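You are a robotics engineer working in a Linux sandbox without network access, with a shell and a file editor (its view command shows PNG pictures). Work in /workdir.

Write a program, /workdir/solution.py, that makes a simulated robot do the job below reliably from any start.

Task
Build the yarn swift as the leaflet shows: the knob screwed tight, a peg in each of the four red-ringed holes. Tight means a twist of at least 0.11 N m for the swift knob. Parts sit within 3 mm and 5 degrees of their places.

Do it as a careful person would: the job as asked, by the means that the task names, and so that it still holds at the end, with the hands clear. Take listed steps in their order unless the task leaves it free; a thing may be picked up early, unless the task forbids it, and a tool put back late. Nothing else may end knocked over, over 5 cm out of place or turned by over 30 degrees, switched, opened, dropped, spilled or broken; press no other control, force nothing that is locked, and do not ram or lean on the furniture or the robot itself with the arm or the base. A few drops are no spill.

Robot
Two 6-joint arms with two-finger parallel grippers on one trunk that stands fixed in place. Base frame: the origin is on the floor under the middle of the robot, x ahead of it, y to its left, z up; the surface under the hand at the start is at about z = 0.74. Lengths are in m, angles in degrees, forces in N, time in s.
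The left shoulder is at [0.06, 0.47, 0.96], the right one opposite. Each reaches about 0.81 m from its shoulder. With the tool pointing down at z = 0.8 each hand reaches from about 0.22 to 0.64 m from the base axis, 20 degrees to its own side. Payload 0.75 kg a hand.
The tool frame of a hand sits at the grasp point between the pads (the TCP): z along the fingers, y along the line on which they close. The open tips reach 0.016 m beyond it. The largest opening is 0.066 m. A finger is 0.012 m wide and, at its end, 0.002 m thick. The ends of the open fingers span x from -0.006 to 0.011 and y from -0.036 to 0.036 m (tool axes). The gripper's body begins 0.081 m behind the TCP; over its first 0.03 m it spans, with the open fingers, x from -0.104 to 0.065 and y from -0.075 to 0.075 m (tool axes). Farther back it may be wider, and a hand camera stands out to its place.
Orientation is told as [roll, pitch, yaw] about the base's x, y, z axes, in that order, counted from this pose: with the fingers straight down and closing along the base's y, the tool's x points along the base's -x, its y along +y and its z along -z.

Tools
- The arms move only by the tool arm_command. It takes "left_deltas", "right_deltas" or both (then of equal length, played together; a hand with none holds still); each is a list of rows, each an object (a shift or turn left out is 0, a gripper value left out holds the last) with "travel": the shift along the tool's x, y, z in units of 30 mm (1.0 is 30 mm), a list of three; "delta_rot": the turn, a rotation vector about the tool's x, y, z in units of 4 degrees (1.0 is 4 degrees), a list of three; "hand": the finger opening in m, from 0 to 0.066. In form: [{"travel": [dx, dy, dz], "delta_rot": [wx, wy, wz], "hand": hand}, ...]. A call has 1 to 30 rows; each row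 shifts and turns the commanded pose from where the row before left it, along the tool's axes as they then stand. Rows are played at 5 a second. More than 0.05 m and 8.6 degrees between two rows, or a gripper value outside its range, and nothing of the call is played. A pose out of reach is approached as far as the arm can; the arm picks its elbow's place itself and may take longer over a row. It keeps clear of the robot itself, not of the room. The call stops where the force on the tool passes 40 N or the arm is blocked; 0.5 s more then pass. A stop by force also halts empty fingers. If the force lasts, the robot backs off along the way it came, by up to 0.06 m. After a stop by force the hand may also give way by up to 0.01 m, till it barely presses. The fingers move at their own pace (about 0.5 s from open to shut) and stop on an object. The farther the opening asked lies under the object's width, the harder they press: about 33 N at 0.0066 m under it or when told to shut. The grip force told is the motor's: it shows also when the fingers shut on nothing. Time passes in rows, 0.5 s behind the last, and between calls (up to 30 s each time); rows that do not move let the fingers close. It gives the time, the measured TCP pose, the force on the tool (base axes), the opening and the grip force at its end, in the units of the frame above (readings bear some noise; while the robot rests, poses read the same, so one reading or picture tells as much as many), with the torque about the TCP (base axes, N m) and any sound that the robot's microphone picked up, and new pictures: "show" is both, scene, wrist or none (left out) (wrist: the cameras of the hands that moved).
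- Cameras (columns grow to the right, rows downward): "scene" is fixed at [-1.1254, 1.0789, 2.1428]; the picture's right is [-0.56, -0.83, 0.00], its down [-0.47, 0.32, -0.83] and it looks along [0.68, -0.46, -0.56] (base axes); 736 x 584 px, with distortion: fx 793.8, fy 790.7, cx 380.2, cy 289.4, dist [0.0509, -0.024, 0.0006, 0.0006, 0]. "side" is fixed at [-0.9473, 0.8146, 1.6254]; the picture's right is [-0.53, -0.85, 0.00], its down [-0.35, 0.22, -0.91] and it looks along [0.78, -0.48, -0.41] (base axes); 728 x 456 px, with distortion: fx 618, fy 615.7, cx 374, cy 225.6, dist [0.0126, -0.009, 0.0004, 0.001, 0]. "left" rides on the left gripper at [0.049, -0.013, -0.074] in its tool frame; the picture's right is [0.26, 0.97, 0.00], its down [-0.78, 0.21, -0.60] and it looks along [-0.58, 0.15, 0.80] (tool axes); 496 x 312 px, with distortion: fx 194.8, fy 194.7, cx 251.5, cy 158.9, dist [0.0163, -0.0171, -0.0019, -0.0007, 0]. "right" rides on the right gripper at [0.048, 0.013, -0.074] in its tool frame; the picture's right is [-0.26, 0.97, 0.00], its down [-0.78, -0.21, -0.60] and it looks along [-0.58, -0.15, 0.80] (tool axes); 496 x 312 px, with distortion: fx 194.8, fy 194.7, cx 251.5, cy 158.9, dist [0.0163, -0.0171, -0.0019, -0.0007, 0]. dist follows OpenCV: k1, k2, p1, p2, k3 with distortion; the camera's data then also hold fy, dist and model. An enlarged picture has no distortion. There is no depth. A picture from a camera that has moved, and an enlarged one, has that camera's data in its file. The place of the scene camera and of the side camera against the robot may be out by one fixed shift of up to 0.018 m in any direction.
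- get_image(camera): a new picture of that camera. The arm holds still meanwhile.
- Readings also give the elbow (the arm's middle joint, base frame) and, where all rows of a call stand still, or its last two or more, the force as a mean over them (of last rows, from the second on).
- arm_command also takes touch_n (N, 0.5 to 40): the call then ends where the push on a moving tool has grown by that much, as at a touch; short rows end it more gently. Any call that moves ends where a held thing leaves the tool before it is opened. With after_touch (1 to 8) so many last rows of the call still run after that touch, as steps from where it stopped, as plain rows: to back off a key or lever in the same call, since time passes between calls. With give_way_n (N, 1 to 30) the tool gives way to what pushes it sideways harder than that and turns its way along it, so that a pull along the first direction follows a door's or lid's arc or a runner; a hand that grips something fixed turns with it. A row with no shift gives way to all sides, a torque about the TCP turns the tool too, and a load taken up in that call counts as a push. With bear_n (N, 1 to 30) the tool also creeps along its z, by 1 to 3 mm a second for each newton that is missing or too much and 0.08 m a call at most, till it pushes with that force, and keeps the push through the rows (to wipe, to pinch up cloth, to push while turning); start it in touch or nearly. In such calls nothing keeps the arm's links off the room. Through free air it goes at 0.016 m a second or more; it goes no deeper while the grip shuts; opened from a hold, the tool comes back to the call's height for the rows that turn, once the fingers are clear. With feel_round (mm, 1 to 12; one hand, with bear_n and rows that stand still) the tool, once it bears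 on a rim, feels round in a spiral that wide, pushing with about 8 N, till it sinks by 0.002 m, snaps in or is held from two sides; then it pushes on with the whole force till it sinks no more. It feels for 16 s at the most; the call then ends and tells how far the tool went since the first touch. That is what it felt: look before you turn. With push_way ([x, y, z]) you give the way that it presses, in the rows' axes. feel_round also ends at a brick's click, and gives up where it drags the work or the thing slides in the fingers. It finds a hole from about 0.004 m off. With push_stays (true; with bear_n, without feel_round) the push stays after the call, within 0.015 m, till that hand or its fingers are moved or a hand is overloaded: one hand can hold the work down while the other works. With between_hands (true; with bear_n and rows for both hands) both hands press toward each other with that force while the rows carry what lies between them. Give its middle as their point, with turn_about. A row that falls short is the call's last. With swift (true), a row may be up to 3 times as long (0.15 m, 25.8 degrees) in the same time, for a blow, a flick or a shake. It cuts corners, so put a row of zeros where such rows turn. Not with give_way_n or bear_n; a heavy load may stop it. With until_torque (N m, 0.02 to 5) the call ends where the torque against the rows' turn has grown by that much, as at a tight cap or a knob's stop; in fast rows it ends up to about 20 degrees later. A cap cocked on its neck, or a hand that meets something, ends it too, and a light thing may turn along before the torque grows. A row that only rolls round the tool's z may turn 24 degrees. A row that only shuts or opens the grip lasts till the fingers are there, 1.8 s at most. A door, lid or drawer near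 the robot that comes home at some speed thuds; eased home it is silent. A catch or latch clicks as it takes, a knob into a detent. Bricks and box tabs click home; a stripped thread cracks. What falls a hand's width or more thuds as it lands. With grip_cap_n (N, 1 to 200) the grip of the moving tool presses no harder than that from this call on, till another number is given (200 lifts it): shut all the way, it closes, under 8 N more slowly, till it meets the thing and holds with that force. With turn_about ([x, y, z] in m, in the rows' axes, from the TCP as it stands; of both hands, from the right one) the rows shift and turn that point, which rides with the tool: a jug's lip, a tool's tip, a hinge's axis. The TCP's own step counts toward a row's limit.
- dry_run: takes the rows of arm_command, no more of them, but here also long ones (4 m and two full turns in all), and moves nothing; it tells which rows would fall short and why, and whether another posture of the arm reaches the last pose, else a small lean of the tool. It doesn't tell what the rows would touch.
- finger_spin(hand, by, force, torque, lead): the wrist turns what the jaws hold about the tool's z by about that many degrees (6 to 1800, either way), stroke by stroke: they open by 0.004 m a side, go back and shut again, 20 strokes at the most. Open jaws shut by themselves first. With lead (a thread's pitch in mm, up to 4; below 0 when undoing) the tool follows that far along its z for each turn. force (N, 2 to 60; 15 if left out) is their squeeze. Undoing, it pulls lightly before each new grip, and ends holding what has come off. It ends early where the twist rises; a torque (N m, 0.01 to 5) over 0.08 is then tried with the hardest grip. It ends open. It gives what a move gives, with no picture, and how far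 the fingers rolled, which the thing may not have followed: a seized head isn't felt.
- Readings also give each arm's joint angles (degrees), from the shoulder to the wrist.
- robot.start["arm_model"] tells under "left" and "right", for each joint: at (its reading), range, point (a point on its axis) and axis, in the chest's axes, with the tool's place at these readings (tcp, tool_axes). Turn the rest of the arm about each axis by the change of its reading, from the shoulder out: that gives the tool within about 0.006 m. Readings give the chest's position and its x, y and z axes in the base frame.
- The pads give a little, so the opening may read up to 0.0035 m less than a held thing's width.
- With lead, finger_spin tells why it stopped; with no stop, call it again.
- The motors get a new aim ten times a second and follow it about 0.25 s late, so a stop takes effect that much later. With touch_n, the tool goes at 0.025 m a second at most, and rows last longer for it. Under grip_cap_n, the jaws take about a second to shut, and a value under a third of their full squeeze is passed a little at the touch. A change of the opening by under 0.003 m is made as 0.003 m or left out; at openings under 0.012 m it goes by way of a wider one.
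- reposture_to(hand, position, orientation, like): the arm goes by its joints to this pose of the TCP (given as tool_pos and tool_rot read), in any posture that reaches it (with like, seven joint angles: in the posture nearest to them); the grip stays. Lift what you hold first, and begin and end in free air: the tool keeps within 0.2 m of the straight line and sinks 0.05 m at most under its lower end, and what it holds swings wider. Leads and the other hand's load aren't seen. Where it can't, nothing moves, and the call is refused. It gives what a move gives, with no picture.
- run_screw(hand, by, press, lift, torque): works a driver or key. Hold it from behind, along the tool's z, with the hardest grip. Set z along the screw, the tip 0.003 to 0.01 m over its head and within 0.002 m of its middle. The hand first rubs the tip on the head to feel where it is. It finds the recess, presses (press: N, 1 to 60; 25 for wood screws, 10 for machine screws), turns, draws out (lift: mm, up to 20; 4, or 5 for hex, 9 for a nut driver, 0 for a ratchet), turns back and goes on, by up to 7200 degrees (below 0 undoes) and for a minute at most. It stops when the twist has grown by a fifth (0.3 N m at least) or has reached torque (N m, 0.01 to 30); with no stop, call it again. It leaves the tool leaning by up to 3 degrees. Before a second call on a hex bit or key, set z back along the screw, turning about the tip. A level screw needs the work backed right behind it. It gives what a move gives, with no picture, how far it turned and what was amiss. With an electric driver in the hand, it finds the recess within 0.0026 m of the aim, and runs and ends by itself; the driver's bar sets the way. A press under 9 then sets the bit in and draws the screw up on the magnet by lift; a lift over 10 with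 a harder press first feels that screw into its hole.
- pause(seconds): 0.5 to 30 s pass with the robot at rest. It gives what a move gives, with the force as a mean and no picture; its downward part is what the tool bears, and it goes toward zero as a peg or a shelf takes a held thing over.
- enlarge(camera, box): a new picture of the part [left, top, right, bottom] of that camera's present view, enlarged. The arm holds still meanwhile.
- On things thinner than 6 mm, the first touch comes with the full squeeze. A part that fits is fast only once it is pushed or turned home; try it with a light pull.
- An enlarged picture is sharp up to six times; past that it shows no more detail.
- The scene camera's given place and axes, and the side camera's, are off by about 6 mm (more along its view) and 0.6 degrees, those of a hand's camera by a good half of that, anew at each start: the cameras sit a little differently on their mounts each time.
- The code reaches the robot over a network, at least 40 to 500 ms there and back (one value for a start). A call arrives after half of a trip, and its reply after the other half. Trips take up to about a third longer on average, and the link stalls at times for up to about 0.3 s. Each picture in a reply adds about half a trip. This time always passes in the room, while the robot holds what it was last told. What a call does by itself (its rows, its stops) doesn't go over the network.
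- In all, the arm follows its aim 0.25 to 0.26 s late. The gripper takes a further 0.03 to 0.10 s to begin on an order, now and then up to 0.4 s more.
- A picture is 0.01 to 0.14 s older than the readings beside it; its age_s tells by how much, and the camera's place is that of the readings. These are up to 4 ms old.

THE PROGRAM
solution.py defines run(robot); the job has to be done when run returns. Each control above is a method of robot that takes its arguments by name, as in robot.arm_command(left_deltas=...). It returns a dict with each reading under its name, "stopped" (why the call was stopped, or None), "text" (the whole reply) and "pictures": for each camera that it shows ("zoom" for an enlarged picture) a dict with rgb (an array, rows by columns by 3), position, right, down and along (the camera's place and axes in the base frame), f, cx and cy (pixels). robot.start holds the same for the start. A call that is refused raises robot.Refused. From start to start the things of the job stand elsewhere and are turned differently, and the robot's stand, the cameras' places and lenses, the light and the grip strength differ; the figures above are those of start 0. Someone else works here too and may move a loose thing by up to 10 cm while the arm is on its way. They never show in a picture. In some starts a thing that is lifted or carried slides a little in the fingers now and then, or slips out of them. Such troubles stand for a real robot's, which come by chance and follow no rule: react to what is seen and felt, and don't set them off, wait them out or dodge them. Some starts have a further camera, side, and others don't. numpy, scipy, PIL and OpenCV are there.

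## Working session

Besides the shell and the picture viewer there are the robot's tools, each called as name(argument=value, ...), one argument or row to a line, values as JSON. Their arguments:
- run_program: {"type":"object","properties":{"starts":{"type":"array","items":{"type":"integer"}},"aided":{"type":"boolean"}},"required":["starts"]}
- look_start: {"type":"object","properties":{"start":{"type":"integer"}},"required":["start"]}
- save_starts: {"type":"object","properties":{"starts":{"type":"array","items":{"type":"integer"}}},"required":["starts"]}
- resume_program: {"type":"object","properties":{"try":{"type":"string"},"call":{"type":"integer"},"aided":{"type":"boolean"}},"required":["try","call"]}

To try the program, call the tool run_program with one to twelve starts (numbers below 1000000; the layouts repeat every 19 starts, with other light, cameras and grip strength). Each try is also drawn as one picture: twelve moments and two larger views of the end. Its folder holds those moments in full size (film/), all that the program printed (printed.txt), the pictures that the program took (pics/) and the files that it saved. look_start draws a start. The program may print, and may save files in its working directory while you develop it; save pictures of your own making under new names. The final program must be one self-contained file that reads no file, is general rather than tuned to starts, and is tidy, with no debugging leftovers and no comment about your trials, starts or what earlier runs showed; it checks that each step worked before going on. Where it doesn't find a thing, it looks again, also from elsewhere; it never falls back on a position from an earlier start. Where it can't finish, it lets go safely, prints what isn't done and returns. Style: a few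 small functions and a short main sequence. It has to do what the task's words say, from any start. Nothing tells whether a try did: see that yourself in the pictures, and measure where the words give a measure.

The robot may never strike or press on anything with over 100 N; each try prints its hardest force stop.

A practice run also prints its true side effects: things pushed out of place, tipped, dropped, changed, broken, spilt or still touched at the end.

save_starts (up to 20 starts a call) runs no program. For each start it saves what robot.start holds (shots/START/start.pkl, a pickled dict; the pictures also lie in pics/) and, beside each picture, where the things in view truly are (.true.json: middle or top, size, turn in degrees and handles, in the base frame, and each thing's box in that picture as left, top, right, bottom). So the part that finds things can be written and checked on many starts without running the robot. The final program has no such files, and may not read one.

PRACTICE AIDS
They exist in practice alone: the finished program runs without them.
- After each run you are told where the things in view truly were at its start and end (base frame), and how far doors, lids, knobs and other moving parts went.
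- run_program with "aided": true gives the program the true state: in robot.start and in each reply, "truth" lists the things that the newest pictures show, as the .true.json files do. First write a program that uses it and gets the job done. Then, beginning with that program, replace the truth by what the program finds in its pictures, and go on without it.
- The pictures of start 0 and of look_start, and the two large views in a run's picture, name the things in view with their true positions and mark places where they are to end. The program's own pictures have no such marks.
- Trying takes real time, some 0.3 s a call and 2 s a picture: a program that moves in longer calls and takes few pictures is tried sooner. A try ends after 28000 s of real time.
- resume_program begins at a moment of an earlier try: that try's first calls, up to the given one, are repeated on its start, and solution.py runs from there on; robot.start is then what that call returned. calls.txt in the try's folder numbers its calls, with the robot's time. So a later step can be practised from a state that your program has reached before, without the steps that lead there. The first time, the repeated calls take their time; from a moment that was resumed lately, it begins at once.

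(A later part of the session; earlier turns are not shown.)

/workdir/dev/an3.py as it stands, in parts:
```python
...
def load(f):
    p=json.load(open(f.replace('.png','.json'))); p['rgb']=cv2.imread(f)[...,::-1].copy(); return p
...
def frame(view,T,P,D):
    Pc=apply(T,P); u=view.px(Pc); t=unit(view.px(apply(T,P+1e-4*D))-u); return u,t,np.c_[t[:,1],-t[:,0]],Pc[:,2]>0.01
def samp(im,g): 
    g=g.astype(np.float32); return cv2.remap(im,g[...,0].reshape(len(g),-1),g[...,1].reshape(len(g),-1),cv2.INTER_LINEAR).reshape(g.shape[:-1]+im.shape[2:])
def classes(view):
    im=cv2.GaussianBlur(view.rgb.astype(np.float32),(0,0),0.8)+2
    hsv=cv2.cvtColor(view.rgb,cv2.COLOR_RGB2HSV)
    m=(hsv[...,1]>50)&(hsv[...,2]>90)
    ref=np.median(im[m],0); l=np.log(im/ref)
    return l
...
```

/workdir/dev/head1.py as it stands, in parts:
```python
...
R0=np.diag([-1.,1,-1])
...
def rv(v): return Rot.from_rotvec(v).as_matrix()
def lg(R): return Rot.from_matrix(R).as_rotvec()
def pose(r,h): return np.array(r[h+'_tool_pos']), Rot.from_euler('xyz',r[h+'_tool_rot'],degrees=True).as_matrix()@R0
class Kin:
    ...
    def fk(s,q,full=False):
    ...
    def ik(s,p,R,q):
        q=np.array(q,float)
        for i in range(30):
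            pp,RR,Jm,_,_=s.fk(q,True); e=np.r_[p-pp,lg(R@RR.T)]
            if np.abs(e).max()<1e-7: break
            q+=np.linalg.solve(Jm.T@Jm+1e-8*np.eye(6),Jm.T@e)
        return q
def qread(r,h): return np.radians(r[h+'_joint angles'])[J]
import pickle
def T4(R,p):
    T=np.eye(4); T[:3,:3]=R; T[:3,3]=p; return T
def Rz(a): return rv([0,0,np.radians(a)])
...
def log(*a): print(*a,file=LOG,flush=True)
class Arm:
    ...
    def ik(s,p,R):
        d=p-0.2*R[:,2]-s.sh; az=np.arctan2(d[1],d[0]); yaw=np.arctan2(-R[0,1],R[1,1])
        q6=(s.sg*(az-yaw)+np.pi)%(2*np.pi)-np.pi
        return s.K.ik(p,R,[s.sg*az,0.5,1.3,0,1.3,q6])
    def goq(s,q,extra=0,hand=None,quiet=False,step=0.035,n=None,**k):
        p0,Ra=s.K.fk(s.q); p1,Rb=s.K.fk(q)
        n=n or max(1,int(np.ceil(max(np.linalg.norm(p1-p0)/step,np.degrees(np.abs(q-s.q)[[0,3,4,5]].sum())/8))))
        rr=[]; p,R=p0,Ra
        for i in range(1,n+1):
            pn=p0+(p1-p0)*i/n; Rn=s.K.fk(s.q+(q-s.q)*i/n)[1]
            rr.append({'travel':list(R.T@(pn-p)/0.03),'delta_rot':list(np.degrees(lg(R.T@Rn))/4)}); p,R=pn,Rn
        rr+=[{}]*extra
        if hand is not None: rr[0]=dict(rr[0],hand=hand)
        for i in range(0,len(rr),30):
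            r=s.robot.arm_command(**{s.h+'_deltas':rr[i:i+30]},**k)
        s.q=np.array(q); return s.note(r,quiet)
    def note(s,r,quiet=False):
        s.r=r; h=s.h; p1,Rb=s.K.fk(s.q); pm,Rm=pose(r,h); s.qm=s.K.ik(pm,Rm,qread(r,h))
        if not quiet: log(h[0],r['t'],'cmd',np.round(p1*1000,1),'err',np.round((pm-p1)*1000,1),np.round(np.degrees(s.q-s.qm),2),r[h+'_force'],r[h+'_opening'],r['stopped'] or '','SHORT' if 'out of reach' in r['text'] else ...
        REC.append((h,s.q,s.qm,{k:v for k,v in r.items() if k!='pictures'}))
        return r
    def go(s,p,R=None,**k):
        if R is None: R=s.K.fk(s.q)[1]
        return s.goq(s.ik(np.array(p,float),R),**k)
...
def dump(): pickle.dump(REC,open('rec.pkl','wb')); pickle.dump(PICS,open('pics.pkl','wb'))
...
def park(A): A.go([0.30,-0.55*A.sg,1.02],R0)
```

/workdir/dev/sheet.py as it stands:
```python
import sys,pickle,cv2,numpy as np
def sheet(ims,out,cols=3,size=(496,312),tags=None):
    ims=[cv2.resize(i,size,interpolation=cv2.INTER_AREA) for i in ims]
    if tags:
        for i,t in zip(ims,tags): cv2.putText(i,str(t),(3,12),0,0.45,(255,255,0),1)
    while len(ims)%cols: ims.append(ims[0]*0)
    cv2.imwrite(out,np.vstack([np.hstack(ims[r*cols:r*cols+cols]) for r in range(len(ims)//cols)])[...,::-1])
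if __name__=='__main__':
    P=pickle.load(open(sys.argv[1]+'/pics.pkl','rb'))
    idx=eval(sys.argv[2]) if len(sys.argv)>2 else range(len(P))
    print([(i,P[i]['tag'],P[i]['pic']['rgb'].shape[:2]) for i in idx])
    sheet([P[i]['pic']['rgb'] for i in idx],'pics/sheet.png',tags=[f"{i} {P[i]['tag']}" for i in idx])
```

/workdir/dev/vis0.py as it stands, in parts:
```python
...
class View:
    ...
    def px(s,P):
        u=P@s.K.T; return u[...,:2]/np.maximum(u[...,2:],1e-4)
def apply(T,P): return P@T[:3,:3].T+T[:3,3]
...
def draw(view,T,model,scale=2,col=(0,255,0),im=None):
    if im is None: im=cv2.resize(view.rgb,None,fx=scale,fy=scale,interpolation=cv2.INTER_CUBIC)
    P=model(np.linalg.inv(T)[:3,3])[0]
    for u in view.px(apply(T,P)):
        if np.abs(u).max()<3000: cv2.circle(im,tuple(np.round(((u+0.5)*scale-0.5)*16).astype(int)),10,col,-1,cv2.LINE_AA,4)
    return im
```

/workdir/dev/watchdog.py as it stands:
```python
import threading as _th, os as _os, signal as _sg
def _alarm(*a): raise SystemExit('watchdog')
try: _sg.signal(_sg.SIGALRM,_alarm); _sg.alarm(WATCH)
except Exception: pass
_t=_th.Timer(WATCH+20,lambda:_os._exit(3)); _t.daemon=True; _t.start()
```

View /workdir/pics/sheet.png

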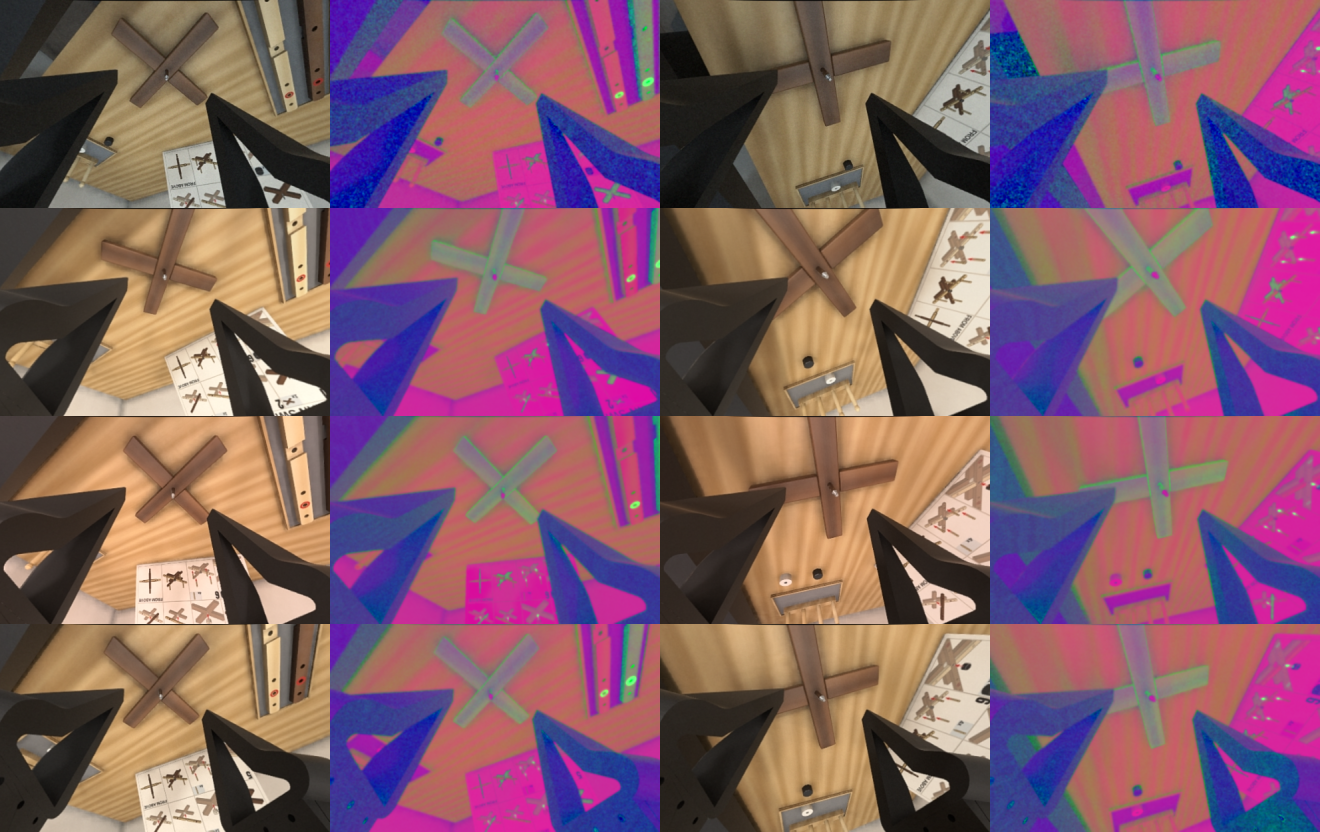

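```bash
cd /workdir; cat > dev/an4.py <<'EOF'
import sys; sys.path.insert(0,'dev')
from an3 import *
def soft(x,a,b): return np.clip((x-a)/(b-a),0,1)
def brown(l): return soft(l[...,0]-l[...,1],0.0,0.08)*soft(l[...,1],-0.1,-0.35)*soft(l[...,1],-1.9,-1.5)
G=np.radians(np.stack(np.meshgrid(np.arange(-9,9.1,1),np.arange(-9,9.1,1),np.arange(-6,6.1,2)),-1).reshape(-1,3)); GR=Rot.from_rotvec(G).as_matrix()
def coarse(view,cls,model,T):
    P,D=model(np.linalg.inv(T)[:3,3]); P,D=P[::2],D[::2]
    u,t,n,ok=frame(view,T,P,D); n=n[ok]; Pc=apply(T,P)[ok]
    U=view.px(np.einsum('gij,pj->gpi',GR,Pc)); c=cv2.GaussianBlur(cls,(0,0),1.5)
    s=np.maximum(samp(c,U+3.5*n)-samp(c,U-3.5*n),0).sum(1); k=np.argmax(s)
    return T4(GR[k],[0,0,0])@T,s[k]/len(P)
def find_edges(view,cls,T,P,D,w):
    u,t,n,ok=frame(view,T,P,D); s=np.arange(-w-3,w+3.01,0.5)
    g=u[:,None,None]+s[None,:,None,None]*n[:,None,None]+np.array([-1.5,0,1.5])[None,None,:,None]*t[:,None,None]
    H,W=view.img.shape[:2]; ok&=(g.min((1,2))>2).all(1)&(g.max((1,2))<[W-3,H-3]).all(1)
    prof=samp(view.rgb.astype(np.float32).mean(2),g).mean(2); c=samp(cls,g).mean(2)
    d=(prof[:,4:-8]-prof[:,8:-4]); gate=c[:,12:]*(1-c[:,:-12]); s=s[6:-6]
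    peak=np.zeros_like(d,bool); peak[:,1:-1]=(d[:,1:-1]>=d[:,2:])&(d[:,1:-1]>d[:,:-2])
    sc=d*gate*peak; i=np.clip(np.argmax(sc,1),1,len(s)-2); k=np.arange(len(u))
    a,b,c=d[k,i-1],d[k,i],d[k,i+1]; ok&=(sc[k,i]>4)&(gate[k,i]>0.3)
    off=s[i]+0.5*np.clip(0.5*(a-c)/np.minimum(a-2*b+c,-1e-6),-1,1)
    return ok,u+off[:,None]*n,n
def fit(view,cls,model,T,ws=(8,6,4,3,2,2)):
    for w in ws:
        P,D=model(np.linalg.inv(T)[:3,3])
        ok,u,n=find_edges(view,cls,T,P,D,w); P,u,n=P[ok],u[ok],n[ok]
        for it in range(5):
            Pc=apply(T,P); e=((view.px(Pc)-u)*n).sum(1)
            g=np.c_[n*np.diag(view.K)[:2],-(n*(view.px(Pc)-view.K[:2,2])).sum(1)]/Pc[:,2:]@T[:3,:3]
            Jm=np.c_[g,np.cross(P,g)]; wt=1/(1+(e/(w/5 if it>1 else w/2))**2)
            Hs=Jm.T@(Jm*wt[:,None])
            x=-np.linalg.solve(Hs+np.diag([1e4]*3+[300]*3),Jm.T@(wt*e))
            T=T@T4(rv(x[3:]),x[:3])
    return T,e,Hs
if __name__=='__main__':
    ims=[]; out={}
    for st in (8,7,13,10):
        S=pickle.load(open(f'shots/{st}/start.pkl','rb')); K=Kin(S,'left')
        M=np.linalg.inv(T4(*pose(S,'left')[::-1]))@View(S['pictures']['left']).T
        t=[t for t in json.load(open(f'shots/{st}/pics/000_scene.true.json'))['things'] if t['name']=='swift foot'][0]
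        TF=T4(Rz(t['yaw']),t['centre'][:2]+[0.74]); out[st]=[]
        for j,f in enumerate(sorted(glob.glob(f'runs/006_start{st}/pics/*_left.png'))[1:]):
            v=View(load(f)); cls=brown(classes(v)).astype(np.float32); T0=np.linalg.inv(v.T)@TF
            T1,s=coarse(v,cls,foot_edges,T0); T,e,Hs=fit(v,cls,foot_edges,T1)
            C=TF@np.linalg.inv(T); Tt=v.T@np.linalg.inv(M); dT=C@np.linalg.inv(M)
            d=Tt[:3,3]-0.2*Tt[:3,2]-K.pt[1]; az=np.arctan2(d[1],d[0]); q6=(np.arctan2(-Tt[0,1],Tt[1,1])-az+np.pi)%(2*np.pi)-np.pi
            q=K.ik(Tt[:3,3],Tt[:3,:3],[-az,.5,1.3,0,1.3,q6])
            out[st].append(dict(q=q,T=T,H=Hs,e=e,TF=TF,M=M,C=C))
            if j<7: print(st,j,round(s,2),len(e),np.median(np.abs(e)).round(2),(dT[:3,3]-Tt[:3,3])*1000,np.degrees(lg(C[:3,:3]@v.T[:3,:3].T)),np.degrees(K.ik(dT[:3,3],dT[:3,:3],q)-q),np.degrees(q).round(0))
            if j in(1,2): ims.append(draw(v,T,foot_edges))
    pickle.dump(out,open('dev/fits006.pkl','wb'))
    sheet(ims[::2],'pics/sheet.png',cols=2,size=(600,378))
EOF
timeout 300 python3 dev/an4.py
```

```text
8 0 0.23 87 0.1 [-114.08  -30.06  -51.07] [ -5.47 -25.78   5.96] [ 25.8   -8.52  26.91 -28.61 -23.72  43.67] [56. 21. 72.  0. 87.  6.]
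8 1 0.17 80 0.08 [ 8.51  8.51 -5.63] [-15.34  -0.74  -2.97] [ -5.01  -8.14  15.08   7.84 -22.03  -6.58] [ 61.  25.  82. -16.  69. -36.]
8 2 0.21 99 0.07 [-13.03 -47.66  24.03] [-0.19 -2.72 -2.7 ] [  4.47  11.37 -25.8   -2.28  12.88   1.45] [57. 41. 53.  0. 85. 89.]
8 3 0.18 98 0.1 [-7.84 46.28 44.67] [-14.98  -3.94  -1.71] [ -7.79 -16.32  18.19  13.65 -12.47 -17.1 ] [ 47.  24.  85.   5.  64. -59.]
8 4 0.24 96 0.08 [ -5.61 -24.93  -0.63] [-4.71 -6.94 -0.88] [  3.1   -2.77   5.44  -2.65 -10.66   2.88] [ 49.  37.  61.   0.  82. -99.]
8 5 0.19 89 0.12 [ 26.37 -41.59 -23.78] [ 2.93  8.65 -1.44] [ -1.63  18.21 -28.2    5.18  17.83  -2.65] [54. 30. 80.  3. 62. 65.]
8 6 0.24 85 0.07 [ 11.22  65.91 -13.29] [-22.51   0.73  -4.59] [-14.83 -17.05  29.81  20.14 -24.82 -27.24] [55. 22. 71. -0. 87. -2.]
7 0 0.17 65 0.14 [16.34 15.22  2.9 ] [10.23 -2.29 -0.84] [ 0.72  4.01 -5.41 -7.79  8.44  0.53] [54.  8. 92.  0. 80.  6.]
7 1 0.16 55 0.14 [-4.46  7.3  -5.66] [ 7.14  1.69 -3.65] [ 0.96  2.51 -2.25 -1.28  5.99 -3.95] [ 60.  12. 102. -17.  62. -32.]
7 2 0.15 55 0.07 [-24.38  45.43  -8.04] [-14.13   6.05  -3.1 ] [ -7.44 -12.22  22.06  16.71 -15.   -18.7 ] [56. 25. 82. -0. 73. 89.]
7 3 0.16 43 0.13 [-20.75  46.59 -14.21] [-5.81 -2.9  -2.58] [ -1.54 -12.97  23.15   0.87 -16.54  -4.59] [56. 28. 72.  0. 84. 71.]
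7 4 0.16 58 0.07 [-10.57  14.08  12.11] [-5.97  2.77 -1.24] [-3.38 -5.14  4.95  6.4  -1.82 -6.16] [ 47.  12.  91.   0.  77. -48.]
7 5 0.16 71 0.05 [-4.39 -4.64  7.22] [-5.67  3.22 -0.84] [-1.92 -0.84  0.82  6.66 -0.04 -5.04] [  40.   25.   84.    9.   73. -109.]
7 6 0.15 52 0.12 [ 12.2  -57.78   3.16] [ 9.57 11.93 -7.14] [  2.6   22.54 -38.86   2.04  31.46  -4.46] [ 48.  24.  89.   0.  68. -81.]
13 0 0.19 91 0.06 [-83.3  -55.19  15.24] [ 12.4  -18.74   4.49] [ 22.14   5.47  -8.32 -21.26  10.85  26.23] [53. 17. 79.  0. 84.  6.]
13 1 0.21 75 0.05 [ 33.49  -0.59 -18.88] [4.31 0.68 2.28] [-2.65  7.58 -8.32 -1.34  4.59 -1.23] [ 58.  20.  90. -16.  65. -34.]
13 2 0.18 77 0.12 [-2.04 18.83 20.45] [2.85 8.02 1.98] [-2.9   1.4  -5.99  4.61 11.75 -1.04] [54. 35. 65. -0. 80. 89.]
13 3 0.18 79 0.06 [ -2.41 -16.54  -7.01] [ -5.88 -12.73  -2.48] [  4.02  -7.1   14.21  -7.71 -18.83   3.42] [55. 40. 52.  0. 93. 71.]
13 4 0.19 65 0.11 [ 22.68   1.53 -18.53] [-15.34   8.7   -3.28] [ -9.33   1.95   2.29  17.83  -5.53 -16.92] [ 47.  22.  77.   0.  82. -48.]
13 5 0.21 80 0.12 [ -5.26  -3.99 -93.56] [ 2.78 17.58 -3.1 ] [ -2.32  19.27 -14.28   7.75  11.8   -4.99] [  40.   34.   68.    9.   79. -107.]
13 6 0.19 59 0.13 [ -6.17  17.07 -54.81] [2.23 5.26 0.63] [-1.75  4.53  3.37  2.32 -2.61 -2.03] [ 47.  33.  74.   0.  73. -80.]
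10 0 0.17 85 0.07 [-19.78   7.91  -9.15] [ 1.65 -0.16 -7.05] [ 2.09 -2.45  5.14 -1.18 -1.54 -4.76] [51. 11. 87.  0. 82.  6.]
10 1 0.15 61 0.08 [-26.65   3.25  -9.53] [ 0.49 -1.28 -8.18] [ 3.2  -3.4   7.27 -1.86 -5.13 -2.91] [ 56.  15.  98. -17.  62. -33.]
10 2 0.15 73 0.05 [ -2.13 -34.22  -9.21] [ 2.71 -6.34 -7.59] [ 5.09  4.8  -6.12 -6.9  -0.17 -0.98] [52. 29. 74. -0. 77. 89.]
10 3 0.16 71 0.06 [-66.52 -18.89 -20.91] [ -0.37 -25.37  -9.72] [ 17.   -10.92  25.21 -24.66 -23.35  18.  ] [53. 33. 64.  0. 88. 72.]
10 4 0.17 88 0.12 [-26.2  -11.44   3.24] [-5.06 -2.84 -7.26] [ 2.82 -5.56  7.48  1.76 -7.44 -4.97] [ 44.  16.  86.   0.  79. -48.]
10 5 0.17 70 0.06 [-28.35 -48.62  14.99] [ 4.29 -1.99 -7.48] [ 8.39  3.06 -8.4  -4.7   6.46  2.71] [  38.   28.   78.    9.   76. -107.]
10 6 0.14 56 0.09 [-18.93 -10.76  20.1 ] [ 6.75  3.49 -8.56] [ 3.65  2.61 -8.03 -2.47 12.63 -4.41] [ 45.  27.  84.   0.  70. -80.]
```

View /workdir/pics/sheet.png

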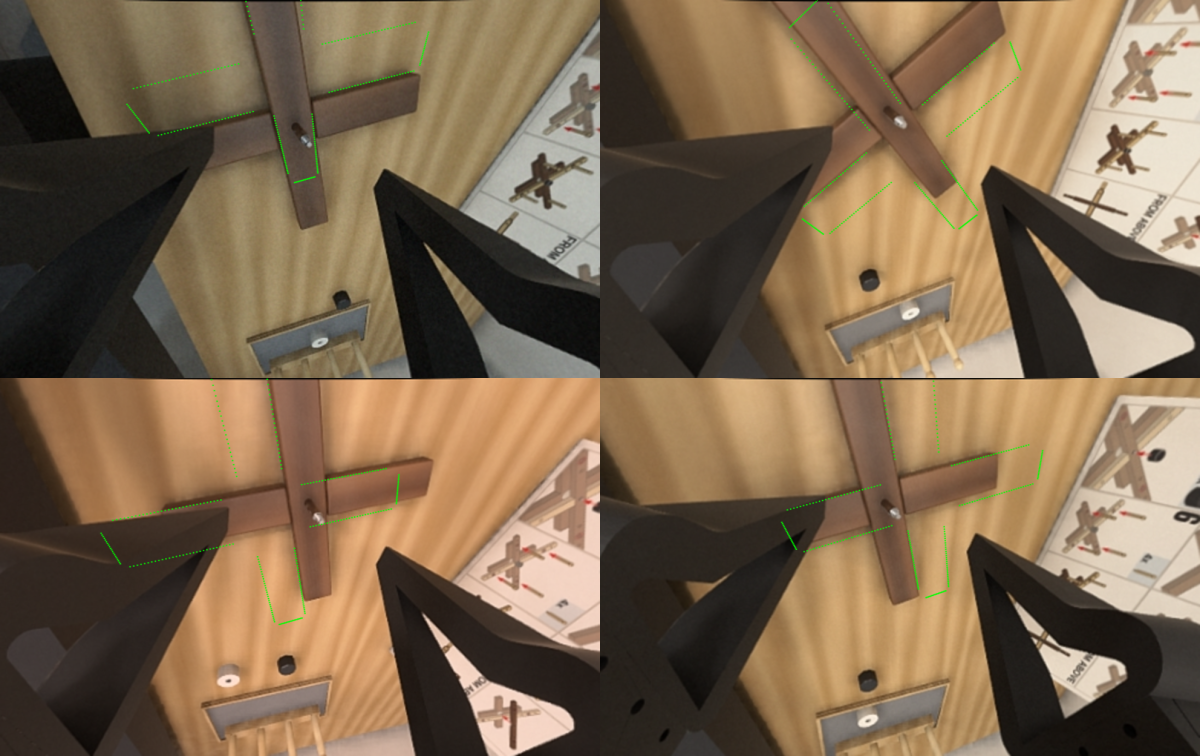

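```bash
cd /workdir; sed -i 's/return u,t,np.c_\[t\[:,1\],-t\[:,0\]\]/return u,t,np.c_[-t[:,1],t[:,0]]/' dev/an3.py; timeout 300 python3 dev/an4.py
```

```text
8 0 0.55 310 0.08 [  2.89   2.99 -13.58] [ 0.48 -0.35 -2.05] [-0.27  0.16  2.35 -0.55 -2.33 -2.27] [56. 21. 72.  0. 87.  6.]
8 1 0.43 227 0.07 [  4.85   0.61 -12.86] [ 0.76 -0.33 -1.96] [-0.35  1.16  0.77 -0.75 -1.93 -1.61] [ 61.  25.  82. -16.  69. -36.]
8 2 0.48 261 0.13 [  0.42   4.83 -12.76] [ 0.77  0.14 -2.06] [-0.2  -0.    2.45 -0.31 -1.73 -2.23] [57. 41. 53.  0. 85. 89.]
8 3 0.5 245 0.08 [  2.1   -1.69 -13.1 ] [ 0.25 -0.46 -2.  ] [ 0.07  1.37  0.4  -0.24 -1.76 -2.  ] [ 47.  24.  85.   5.  64. -59.]
8 4 0.5 240 0.09 [  0.3   -1.03 -12.22] [ 0.17  0.04 -2.02] [ 0.07  0.83  0.89 -0.07 -1.56 -1.93] [ 49.  37.  61.   0.  82. -99.]
8 5 0.48 254 0.14 [  2.14   3.72 -13.49] [ 0.8  -0.07 -2.05] [-0.37  1.06  0.86 -0.18 -1.19 -2.43] [54. 30. 80.  3. 62. 65.]
8 6 0.56 298 0.1 [  2.52   1.77 -13.23] [ 0.61 -0.34 -2.01] [-0.09  0.46  1.82 -0.68 -1.99 -2.03] [55. 22. 71. -0. 87. -2.]
7 0 0.67 271 0.12 [-0.22 -8.3  -9.23] [ 1.47 -5.22 -1.31] [ 3.3   0.46  1.36 -5.32 -3.4   3.12] [54.  8. 92.  0. 80.  6.]
7 1 0.55 211 0.09 [ -3.17 -10.43  -7.55] [ 0.32 -5.39 -2.86] [ 3.33  0.63  1.94 -6.59 -3.65  4.71] [ 60.  12. 102. -17.  62. -32.]
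7 2 0.5 213 0.08 [ 4.31 -9.29 -7.5 ] [ 1.53 -4.14 -1.74] [ 1.99  1.7  -1.16 -4.54 -1.47  1.61] [56. 25. 82. -0. 73. 89.]
7 3 0.45 190 0.08 [  2.37  -8.87 -10.32] [ 1.64 -4.84 -1.37] [ 2.38  1.36 -0.2  -4.92 -2.31  2.05] [56. 28. 72.  0. 84. 71.]
7 4 0.62 249 0.16 [ -5.67  -5.42 -10.59] [ 1.7  -6.12 -1.52] [ 3.87 -1.14  3.92 -6.07 -5.28  4.14] [ 47.  12.  91.   0.  77. -48.]
7 5 0.5 201 0.09 [-1.04 -3.56 -9.71] [ 2.5  -4.14 -1.97] [ 2.41  0.03  1.55 -4.74 -3.23  1.71] [  40.   25.   84.    9.   73. -109.]
7 6 0.44 183 0.14 [-1.1  -4.71 -9.18] [ 1.29 -4.43 -2.3 ] [ 2.34  0.02  1.99 -4.65 -3.88  2.06] [ 48.  24.  89.   0.  68. -81.]
13 0 0.73 321 0.12 [-6.62  1.79 -5.29] [-2.26  2.1   0.56] [-0.84 -1.32  3.02  3.07 -2.19 -0.68] [53. 17. 79.  0. 84.  6.]
13 1 0.59 249 0.11 [-4.09  4.38 -8.13] [-1.69  2.21  1.44] [-1.02 -0.58  2.13  2.8  -1.89 -0.13] [ 58.  20.  90. -16.  65. -34.]
13 2 0.59 261 0.17 [-2.09 -1.08 -3.83] [-1.8   2.67  0.94] [-0.99  0.16  0.52  3.27 -0.54 -0.63] [54. 35. 65. -0. 80. 89.]
13 3 0.64 270 0.11 [-3.55 -0.12 -4.1 ] [-1.89  2.58  0.53] [-0.89 -0.54  1.81  3.16 -1.29 -0.57] [55. 40. 52.  0. 93. 71.]
13 4 0.69 283 0.15 [-4.74  2.42 -5.5 ] [-2.68  2.04  0.78] [-1.23 -1.18  2.96  3.37 -2.27 -1.09] [ 47.  22.  77.   0.  82. -48.]
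13 5 0.58 242 0.07 [-1.99  2.52 -3.5 ] [-3.01  1.79  1.05] [-1.42 -0.94  2.74  3.6  -2.09 -1.58] [  40.   34.   68.    9.   79. -107.]
13 6 0.56 208 0.12 [-2.67  3.01 -4.29] [-2.48  2.1   1.28] [-1.32 -0.77  2.27  3.4  -1.83 -1.15] [ 47.  33.  74.   0.  73. -80.]
10 0 0.54 318 0.11 [6.9  3.95 0.16] [ 3.71 -3.23 -6.59] [ 1.24  0.67 -0.83 -4.87  0.88 -4.74] [51. 11. 87.  0. 82.  6.]
10 1 0.39 224 0.09 [ 6.14 -3.31  3.38] [ 4.5  -3.24 -7.23] [ 1.58  1.04 -1.31 -5.04  1.13 -4.21] [ 56.  15.  98. -17.  62. -33.]
10 2 0.52 225 0.12 [2.66 1.56 0.39] [ 4.25 -3.16 -7.  ] [ 1.73  0.95 -1.5  -5.24  1.88 -4.18] [52. 29. 74. -0. 77. 89.]
10 3 0.52 254 0.13 [3.62 0.67 0.4 ] [ 4.16 -3.03 -6.39] [ 1.77  1.47 -2.36 -5.35  2.29 -4.11] [53. 33. 64.  0. 88. 72.]
10 4 0.52 265 0.12 [ 4.37  1.68 -2.3 ] [ 3.65 -3.05 -6.73] [ 1.66  0.59 -0.29 -4.9  -0.04 -4.07] [ 44.  16.  86.   0.  79. -48.]
10 5 0.52 225 0.08 [ 5.   -3.31 -3.71] [ 4.27 -1.32 -7.59] [ 1.8   3.03 -4.64 -4.68  3.71 -4.18] [  38.   28.   78.    9.   76. -107.]
10 6 0.56 269 0.14 [ 6.   -1.93  0.18] [ 4.07 -1.92 -7.64] [ 1.49  1.9  -3.11 -4.58  2.6  -4.66] [ 45.  27.  84.   0.  70. -80.]
```

```bash
cd /workdir; cat > dev/an5.py <<'EOF'
import sys; sys.path.insert(0,'dev')
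from an3 import *
from scipy.optimize import least_squares
F=pickle.load(open('dev/fits006.pkl','rb'))
def X(v): return T4(rv(v[3:6]),v[:3])
def grav(K,q):
    p,R,Jm,pts,axs=K.fk(q,True)
    ms=[((pts[1]+pts[2])/2,0.8,1),((pts[2]+pts[4])/2,0.7,2),((pts[4]+p)/2-0.01*R[:,0],0.8,5)]
    return np.array([sum(np.cross(c-pts[i],[0,0,-9.81*m])@axs[i] for c,m,l in ms if i<=l) for i in range(6)])
for st,fs in F.items():
    S=pickle.load(open(f'shots/{st}/start.pkl','rb')); K=Kin(S,'left')
    for f in fs: f['g']=grav(K,f['q']); f['L']=np.linalg.cholesky(f['H']+1e-6*np.eye(6)).T
    for name in ('joint','joint+grav','rotTCP','both'):
        def cam(x,f):
            q=f['q']+(x[9:15] if name!='rotTCP' else 0)+(x[15:21]*f['g'] if name in('joint+grav','both') else 0)
            p,R=K.fk(q)
            if name in('rotTCP','both'): R=rv(x[21:24])@R
            return T4(R,p)@f['M']@X(x[:6])
        def errs(x):
            TF=T4(Rz(np.degrees(x[8])),[x[6],x[7],x[24]]); out=[]
            for f in fs:
                E=np.linalg.inv(f['T'])@np.linalg.inv(cam(x,f))@f['TF']@TF
                out.append(np.r_[E[:3,3],lg(E[:3,:3])])
            return np.array(out)
        sig=np.r_[[.004]*3,[.01]*3,[.001,.001,.01],[.1]*6,[.02]*6,[.1]*3,.001 if name!='rotTCP' else 1]
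        if name=='rotTCP': sig[6:8]=1
        res=lambda x:np.r_[(errs(x)/np.array([.0005,.0005,.001,.008,.008,.004])).ravel(),x/sig]
        x=least_squares(res,np.zeros(25),loss='soft_l1').x; E=errs(x)
        print(st,name,'rms mm',E[:,:3].std(0)*1000,'deg',np.degrees(E[:,3:].std(0)),'mount',x[:3]*1000,np.degrees(x[3:6]),'off',np.degrees(x[9:15]),'k',np.degrees(x[15:21])[[1,2,4]],'rot',np.degrees(x[21:24]))
EOF
timeout 550 python3 dev/an5.py
```

```text
8 joint rms mm [0.19 0.18 0.39] deg [0.15 0.13 0.05] mount [ 1.85 -4.42  9.57] [-0.15  0.19  0.13] off [-0.11 -0.02  0.45 -0.16  0.04 -1.87] k [0. 0. 0.] rot [0. 0. 0.]
8 joint+grav rms mm [0.18 0.16 0.36] deg [0.15 0.13 0.05] mount [ 1.85 -4.33  9.24] [-0.16  0.2   0.13] off [-0.11  0.42 -0.7  -0.15  0.04 -1.9 ] k [-0.03  0.27  0.04] rot [0. 0. 0.]
8 rotTCP rms mm [0.38 0.28 0.46] deg [0.15 0.13 0.05] mount [ 3.06 -4.61  9.8 ] [-0.18 -0.62  1.11] off [-0.  0.  0.  0.  0. -0.] k [ 0. -0. -0.] rot [ 0.51  0.09 -0.73]
8 both rms mm [0.17 0.16 0.33] deg [0.15 0.14 0.03] mount [ 1.84 -3.41  8.01] [-0.13  0.2   0.13] off [-0.2   0.82 -1.51  0.07  0.24 -1.6 ] k [-0.05  0.46 -0.2 ] rot [-0.1  -0.38 -0.47]
7 joint rms mm [0.28 0.4  0.97] deg [0.37 0.38 0.11] mount [-2.91 -3.29  4.37] [-0.14  0.21  0.21] off [ 2.11  0.23 -0.03 -4.45 -1.8   0.46] k [0. 0. 0.] rot [0. 0. 0.]
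7 joint+grav rms mm [0.28 0.39 0.98] deg [0.38 0.39 0.1 ] mount [-3.01 -4.79  6.56] [-0.18  0.2   0.2 ] off [ 2.12 -0.33 -0.09 -4.43 -1.78  0.53] k [0.05 0.08 0.57] rot [0. 0. 0.]
7 rotTCP rms mm [2.14 1.44 1.71] deg [0.51 0.42 0.49] mount [-4.78  3.14 -4.64] [-0.17  1.41 -2.22] off [ 0. -0.  0. -0. -0. -0.] k [-0. -0. -0.] rot [ 1.96 -5.01 -3.91]
7 both rms mm [0.26 0.39 0.96] deg [0.38 0.37 0.09] mount [-2.6  -3.05  4.08] [-0.16  0.09  0.1 ] off [ 2.01  0.66 -1.23 -3.93 -1.38  1.04] k [-0.01  0.33 -0.15] rot [-0.1  -1.04 -0.58]
13 joint rms mm [0.28 0.28 0.71] deg [0.2  0.24 0.08] mount [-1.37 -4.69  2.71] [-0.23  0.13  0.13] off [-1.09 -0.27  0.3   3.25 -0.13 -0.74] k [0. 0. 0.] rot [0. 0. 0.]
13 joint+grav rms mm [0.25 0.27 0.71] deg [0.2  0.26 0.08] mount [-1.32 -5.79  4.3 ] [-0.28  0.12  0.13] off [-1.15 -0.91 -0.1   3.24 -0.15 -0.83] k [0.04 0.24 0.03] rot [0. 0. 0.]
13 rotTCP rms mm [0.74 1.05 1.45] deg [0.2  0.25 0.36] mount [ 0.97 -5.19  3.12] [-0.21 -1.57  2.93] off [ 0. -0. -0. -0. -0.  0.] k [-0.  0. -0.] rot [-2.32  2.61  4.09]
13 both rms mm [0.24 0.25 0.77] deg [0.19 0.24 0.06] mount [-1.44 -4.79  2.94] [-0.23  0.16  0.17] off [-1.08 -0.43 -1.1   3.    0.11 -1.02] k [ 0.02  0.46 -0.33] rot [-0.5   0.    0.23]
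10 joint rms mm [0.39 0.36 0.83] deg [0.31 0.38 0.09] mount [ 2.4   1.4  -2.23] [-0.37  0.01  0.01] off [ 1.3   0.43 -0.3  -4.86  1.15 -4.71] k [0. 0. 0.] rot [0. 0. 0.]
10 joint+grav rms mm [0.39 0.34 0.84] deg [0.31 0.41 0.08] mount [ 2.31  0.52 -1.29] [-0.47  0.01  0.01] off [ 1.53  1.81 -1.65 -4.86  1.32 -4.73] k [-0.1   0.12  0.64] rot [0. 0. 0.]
10 rotTCP rms mm [1.44 1.99 2.09] deg [0.55 0.49 0.67] mount [ 2.02 -0.48  0.16] [-0.52 -0.05 -0.43] off [-0.  0.  0. -0.  0. -0.] k [-0.  0.  0.] rot [ 4.62 -2.8  -6.21]
10 both rms mm [0.35 0.33 0.84] deg [0.3  0.4  0.08] mount [ 2.56  0.93 -1.8 ] [-0.45 -0.07 -0.05] off [ 1.56  2.04 -2.03 -4.78  1.43 -4.84] k [-0.12  0.21  0.55] rot [-0.02 -0.29  0.29]
```

```bash
cd /workdir
cat >> dev/head1.py <<'EOF'
def repost(A,p,R):
    q=A.ik(np.array(p,float),R); like=np.zeros(7); like[J]=np.degrees(q)
    r=A.robot.reposture_to(hand=A.h,position=[float(x) for x in p],orientation=list(Rot.from_matrix(R@R0).as_euler('xyz',degrees=True)),like=list(like))
    A.q=q; return A.note(r)
def path(A,qs,quiet=True,hand=None,**k):
    rr=[]; p,R=A.K.fk(A.q)
    for q in qs:
        pn,Rn=A.K.fk(q); rr.append({'travel':list(R.T@(pn-p)/0.03),'delta_rot':list(np.degrees(lg(R.T@Rn))/4)}); p,R=pn,Rn
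    if hand is not None: rr[0]['hand']=hand
    r=A.robot.arm_command(**{A.h+'_deltas':rr},**k); A.q=np.array(qs[-1]); return A.note(r,quiet)
EOF
(echo "WATCH=600"; cat dev/watchdog.py dev/head1.py -) > solution.py <<'EOF'
def run(robot):
    L,A=Arm(robot,'left'),Arm(robot,'right')
    park(L)
    A.go([0.36,-0.1,0.95],R0)
    R=Rz(50)@R0; P=np.array([0.36,0.0,0.86])
    r=repost(A,P+[0,0,0.05],R); log(r['text'])
    q0=A.ik(P,R); f=lambda v:np.array2string(np.degrees(v),precision=2,suppress_small=True)
    for name,d,n in (('down fast',[0,0,0.03],2),('down slow',[0,0,0.03],10)):
        for i in range(4):
            A.go(P+d,R,quiet=True); A.go(P,R,n=n,quiet=True); e=pose(A.r,A.h)[0]-P
            A.goq(A.q,quiet=True); log(name,np.round(e*1000,1),np.round((pose(A.r,A.h)[0]-P)*1000,1),f(A.q-A.qm))
    amp=np.radians([0.8,3,2.5,1.5,1.5,1.5])
    for N in (8,16):
        for i in range(4):
            sgn=np.random.default_rng(i).choice([-1,1],6)
            path(A,[q0+sgn*amp*(-1)**(k//2)*(1-(k//2)/(N//2)) for k in range(N)]+[q0]); log('shake',N,np.round((pose(A.r,A.h)[0]-P)*1000,1),f(A.q-A.qm))
    for j,step in ((0,0.08),(1,0.3),(2,0.25),(3,0.15),(4,0.15)):
        path(A,[q0+amp*(-1)**(k//2)*(1-(k//2)/8) for k in range(16)]+[q0]); m0=A.qm.copy(); out=[]; oth=[]
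        for k in list(range(1,9))+list(range(7,-9,-1)):
            q=q0.copy(); q[j]+=np.radians(step*k); path(A,[q]); out.append(A.qm[j]-m0[j]); oth.append(np.delete(A.qm-m0,j))
        log('ramp',j,step,f(np.array(out)).replace('\n',''),'others',f(np.abs(oth).max(0)))
    dump()
EOF
cat > dev/mock.py <<'EOF'
"""Kinematic stand-in: catches hangs and typos before a real try."""
import sys,os,pickle,json,glob,time; sys.path.insert(0,'/workdir/dev')
from kin import *
class Robot:
    class Refused(Exception): pass
    def __init__(s,st):
        s.start=pickle.load(open(f'/workdir/shots/{st}/start.pkl','rb')); th={}
        for f in glob.glob(f'/workdir/shots/{st}/pics/*.true.json'):
            for t in json.load(open(f))['things']: th[(t['name'],tuple(t['centre']))]=t
        s.start['truth']=list(th.values()); s.r=dict(s.start); s.K={h:Kin(s.start,h) for h in('left','right')}
        s.q={h:qread(s.start,h) for h in s.K}; s.P={h:pose(s.start,h) for h in s.K}; s.n=0
    def put(s,h,p,R,q=None):
        s.P[h]=p,R; s.q[h]=s.K[h].ik(p,R,s.q[h] if q is None else q); a=np.zeros(7); a[J]=np.degrees(s.q[h])
        if np.linalg.norm(s.K[h].fk(s.q[h])[0]-p)>1e-4: print('UNREACHABLE',h,p)
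        s.r.update({h+'_tool_pos':list(p),h+'_tool_rot':list(Rot.from_matrix(R@R0).as_euler('xyz',degrees=True)),h+'_joint angles':list(a)})
    def reply(s,**k): s.n+=1; return dict(s.r,**k)
    def arm_command(s,**k):
        for h in s.K:
            rows=k.get(h+'_deltas',[]); assert len(rows)<=30
            for row in rows:
                p,R=s.P[h]; t=np.array(row.get('travel',[0,0,0]))*0.03; w=np.array(row.get('delta_rot',[0,0,0]))*4
                assert np.linalg.norm(t)<=0.05 and (np.linalg.norm(w)<=8.6 or np.abs(w[:2]).max()<1e-9),row
                s.put(h,p+R@t,R@rv(np.radians(w)))
                if 'hand' in row: s.r[h+'_opening']=row['hand']
        return s.reply()
    def reposture_to(s,hand,position,orientation,like): s.put(hand,np.array(position),Rot.from_euler('xyz',orientation,degrees=True).as_matrix()@R0,np.radians(like)[J]); return s.reply()
    def get_image(s,camera): return s.reply(pictures={camera:s.start['pictures'][camera]})
    def enlarge(s,camera,box): return s.reply(pictures={'zoom':s.start['pictures'][camera]})
    def __getattr__(s,n): return lambda **k:s.reply()
if __name__=='__main__':
    os.makedirs('/tmp/mock',exist_ok=True); os.chdir('/tmp/mock')
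    for st in sys.argv[1:]:
        g={}; exec(compile(open('/workdir/solution.py').read(),'solution.py','exec'),g); rb=Robot(int(st)); t=time.time(); g['run'](rb); print(st,'ok',rb.n,'calls',round(time.time()-t,1),'s')
EOF
timeout 100 python3 dev/mock.py 8 1
```

```text
Traceback (most recent call last):
  File "/workdir/dev/mock.py", line 33, in <module>
    g={}; exec(compile(open('/workdir/solution.py').read(),'solution.py','exec'),g); rb=Robot(int(st)); t=time.time(); g['run'](rb); print(st,'ok',rb.n,'calls',round(time.time()-t,1),'s')
                                                                                                                       ~~~~~~~~^^^^
  File "solution.py", line 107, in run
    path(A,[q0+sgn*amp*(-1)**(k//2)*(1-(k//2)/(N//2)) for k in range(N)]+[q0]); log('shake',N,np.round((pose(A.r,A.h)[0]-P)*1000,1),f(A.q-A.qm))
    ~~~~^^^^^^^^^^^^^^^^^^^^^^^^^^^^^^^^^^^^^^^^^^^^^^^^^^^^^^^^^^^^^^^^^^^^^^
  File "solution.py", line 91, in path
    r=A.robot.arm_command(**{A.h+'_deltas':rr},**k); A.q=np.array(qs[-1]); return A.note(r,quiet)
  File "/workdir/dev/mock.py", line 22, in arm_command
    assert np.linalg.norm(t)<=0.05 and (np.linalg.norm(w)<=8.6 or np.abs(w[:2]).max()<1e-9),row
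           ^^^^^^^^^^^^^^^^^^^^^^^^^^^^^^^^^^^^^^^^^^^^^^^^^^^^^^^^^^^^^^^^^^^^^^^^^^^^^^^^
AssertionError: {'travel': [np.float64(-0.5205110275186939), np.float64(-0.1740500593093149), np.float64(-2.4782031038673296)], 'delta_rot': [np.float64(-0.8597463616404873), np.float64(-1.6539589477674292), np.float64(1.1376946127357346)]}
```

```bash
cd /workdir; python3 - <<'EOF'
s=open('solution.py').read()
s=s.replace("amp=np.radians([0.8,3,2.5,1.5,1.5,1.5])","amp=np.radians([0.6,2.2,1.6,1.2,1.2,1.2]); w=[1,0,-1,0]")
s=s.replace("for N in (8,16):","for N in (12,28):").replace("(-1)**(k//2)*(1-(k//2)/(N//2))","w[k%4]*(1-k/N)").replace("(-1)**(k//2)*(1-(k//2)/8) for k in range(16)","w[k%4]*(1-k/28) for k in range(28)")
open('solution.py','w').write(s)
EOF
timeout 100 python3 dev/mock.py 8 1
```

```text
Traceback (most recent call last):
  File "/workdir/dev/mock.py", line 33, in <module>
    g={}; exec(compile(open('/workdir/solution.py').read(),'solution.py','exec'),g); rb=Robot(int(st)); t=time.time(); g['run'](rb); print(st,'ok',rb.n,'calls',round(time.time()-t,1),'s')
                                                                                                                       ~~~~~~~~^^^^
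  File "solution.py", line 109, in run
    path(A,[q0+amp*w[k%4]*(1-k/28) for k in range(28)]+[q0]); m0=A.qm.copy(); out=[]; oth=[]
    ~~~~^^^^^^^^^^^^^^^^^^^^^^^^^^^^^^^^^^^^^^^^^^^^^^^^^^^^
  File "solution.py", line 91, in path
    r=A.robot.arm_command(**{A.h+'_deltas':rr},**k); A.q=np.array(qs[-1]); return A.note(r,quiet)
  File "/workdir/dev/mock.py", line 22, in arm_command
    assert np.linalg.norm(t)<=0.05 and (np.linalg.norm(w)<=8.6 or np.abs(w[:2]).max()<1e-9),row
           ^^^^^^^^^^^^^^^^^^^^^^^^^^^^^^^^^^^^^^^^^^^^^^^^^^^^^^^^^^^^^^^^^^^^^^^^^^^^^^^^
AssertionError: {'travel': [np.float64(0.7668694006465868), np.float64(0.2290325684577926), np.float64(1.7125377514293865)], 'delta_rot': [np.float64(-0.026180664226401713), np.float64(1.8736783415257388), np.float64(0.21842305597346579)]}
```

run_program(
  starts=[8,1],
)

```text
start 8: the program crashed; ended at 122 s after 86 calls; force stops 0; side effects: none; picture: runs/007_start8/film.png
truly, at the start (base frame, m): swift foot middle [0.383, 0.044, 0.775], turned -79.0 degrees; bearing collar middle [0.432, -0.414, 0.756], turned -145.0 degrees; pale swift arm middle [0.495, 0.274, 0.754], turned 0.0 degrees; dark swift arm middle [0.495, 0.34, 0.754], turned 0.0 degrees; yarn peg middle [0.339, -0.483, 0.803], turned -84.0 degrees; yarn peg middle [0.399, -0.477, 0.803], turned -84.0 degrees; yarn peg middle [0.458, -0.472, 0.803], turned -84.0 degrees; yarn peg middle [0.518, -0.466, 0.803], turned -84.0 degrees; swift knob middle [0.475, -0.304, 0.751], turned -76.0 degrees; peg tray middle [0.425, -0.44, 0.752], turned -84.0 degrees; long tray middle [0.495, 0.307, 0.745], turned -90.0 degrees
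truly, at the end (base frame, m): swift foot middle [0.383, 0.044, 0.775], turned -79.0 degrees; bearing collar middle [0.432, -0.414, 0.756], turned -145.0 degrees; pale swift arm middle [0.495, 0.274, 0.754], turned 0.0 degrees; dark swift arm middle [0.495, 0.34, 0.754], turned 0.0 degrees; yarn peg middle [0.339, -0.483, 0.803], turned -84.0 degrees; yarn peg middle [0.399, -0.477, 0.803], turned -84.0 degrees; yarn peg middle [0.458, -0.472, 0.803], turned -84.0 degrees; yarn peg middle [0.518, -0.466, 0.803], turned -84.0 degrees; swift knob middle [0.475, -0.304, 0.751], turned -76.0 degrees; pink napkin middle [0.355, 0.681, 0.76], its own corners [[0.352, 0.669, 0.74], [0.341, 0.628, 0.741], [0.415, 0.624, 0.741], [0.378, 0.756, 0.741]], 20% lying open; long tray middle [0.495, 0.307, 0.745], turned -90.0 degrees; yellow napkin middle [0.544, 0.638, 0.754], its own corners [[0.605, 0.729, 0.752], [0.556, 0.674, 0.741], [0.474, 0.529, 0.742], [0.518, 0.703, 0.741]], 29% lying open
Traceback (most recent call last):
  File "solution.py", line 109, in run
    path(A,[q0+amp*w[k%4]*(1-k/28) for k in range(28)]+[q0]); m0=A.qm.copy(); out=[]; oth=[]
    ~~~~^^^^^^^^^^^^^^^^^^^^^^^^^^^^^^^^^^^^^^^^^^^^^^^^^^^^
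  File "solution.py", line 91, in path
    r=A.robot.arm_command(**{A.h+'_deltas':rr},**k); A.q=np.array(qs[-1]); return A.note(r,quiet)
Refused: row 1 steps farther than a row can; nothing moved

start 1: the program crashed; ended at 122 s after 86 calls; force stops 0; side effects: none; picture: runs/007_start1/film.png
truly, at the start (base frame, m): swift foot middle [0.507, 0.117, 0.775], turned -79.0 degrees; bearing collar middle [0.531, -0.304, 0.756], turned -66.0 degrees; pale swift arm middle [0.551, 0.409, 0.754], turned 6.0 degrees; dark swift arm middle [0.545, 0.475, 0.754], turned 6.0 degrees; yarn peg middle [0.392, -0.366, 0.803], turned -86.0 degrees; yarn peg middle [0.452, -0.361, 0.803], turned -86.0 degrees; yarn peg middle [0.511, -0.357, 0.803], turned -86.0 degrees; yarn peg middle [0.571, -0.353, 0.803], turned -86.0 degrees; swift knob middle [0.529, -0.174, 0.751], turned 52.0 degrees; peg tray middle [0.479, -0.324, 0.752], turned -86.0 degrees
truly, at the end (base frame, m): swift foot middle [0.507, 0.117, 0.775], turned -79.0 degrees; bearing collar middle [0.531, -0.304, 0.756], turned -66.0 degrees; pale swift arm middle [0.551, 0.409, 0.754], turned 6.0 degrees; dark swift arm middle [0.545, 0.475, 0.754], turned 6.0 degrees; yarn peg middle [0.392, -0.366, 0.803], turned -86.0 degrees; yarn peg middle [0.452, -0.361, 0.803], turned -86.0 degrees; yarn peg middle [0.511, -0.357, 0.803], turned -86.0 degrees; yarn peg middle [0.571, -0.353, 0.803], turned -86.0 degrees; swift knob middle [0.529, -0.174, 0.751], turned 52.0 degrees; pink napkin middle [0.405, 0.781, 0.76], its own corners [[0.402, 0.769, 0.74], [0.391, 0.727, 0.741], [0.465, 0.724, 0.741], [0.428, 0.856, 0.741]], 20% lying open; peg tray middle [0.479, -0.324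, 0.752], turned -86.0 degrees; long tray middle [0.548, 0.442, 0.745], turned -84.0 degrees; yellow napkin middle [0.595, 0.738, 0.754], its own corners [[0.655, 0.829, 0.752], [0.606, 0.774, 0.741], [0.524, 0.628, 0.742], [0.568, 0.803, 0.741]], 29% lying open
Traceback (most recent call last):
  File "solution.py", line 109, in run
    path(A,[q0+amp*w[k%4]*(1-k/28) for k in range(28)]+[q0]); m0=A.qm.copy(); out=[]; oth=[]
    ~~~~^^^^^^^^^^^^^^^^^^^^^^^^^^^^^^^^^^^^^^^^^^^^^^^^^^^^
  File "solution.py", line 91, in path
    r=A.robot.arm_command(**{A.h+'_deltas':rr},**k); A.q=np.array(qs[-1]); return A.note(r,quiet)
Refused: row 1 steps farther than a row can; nothing moved
```

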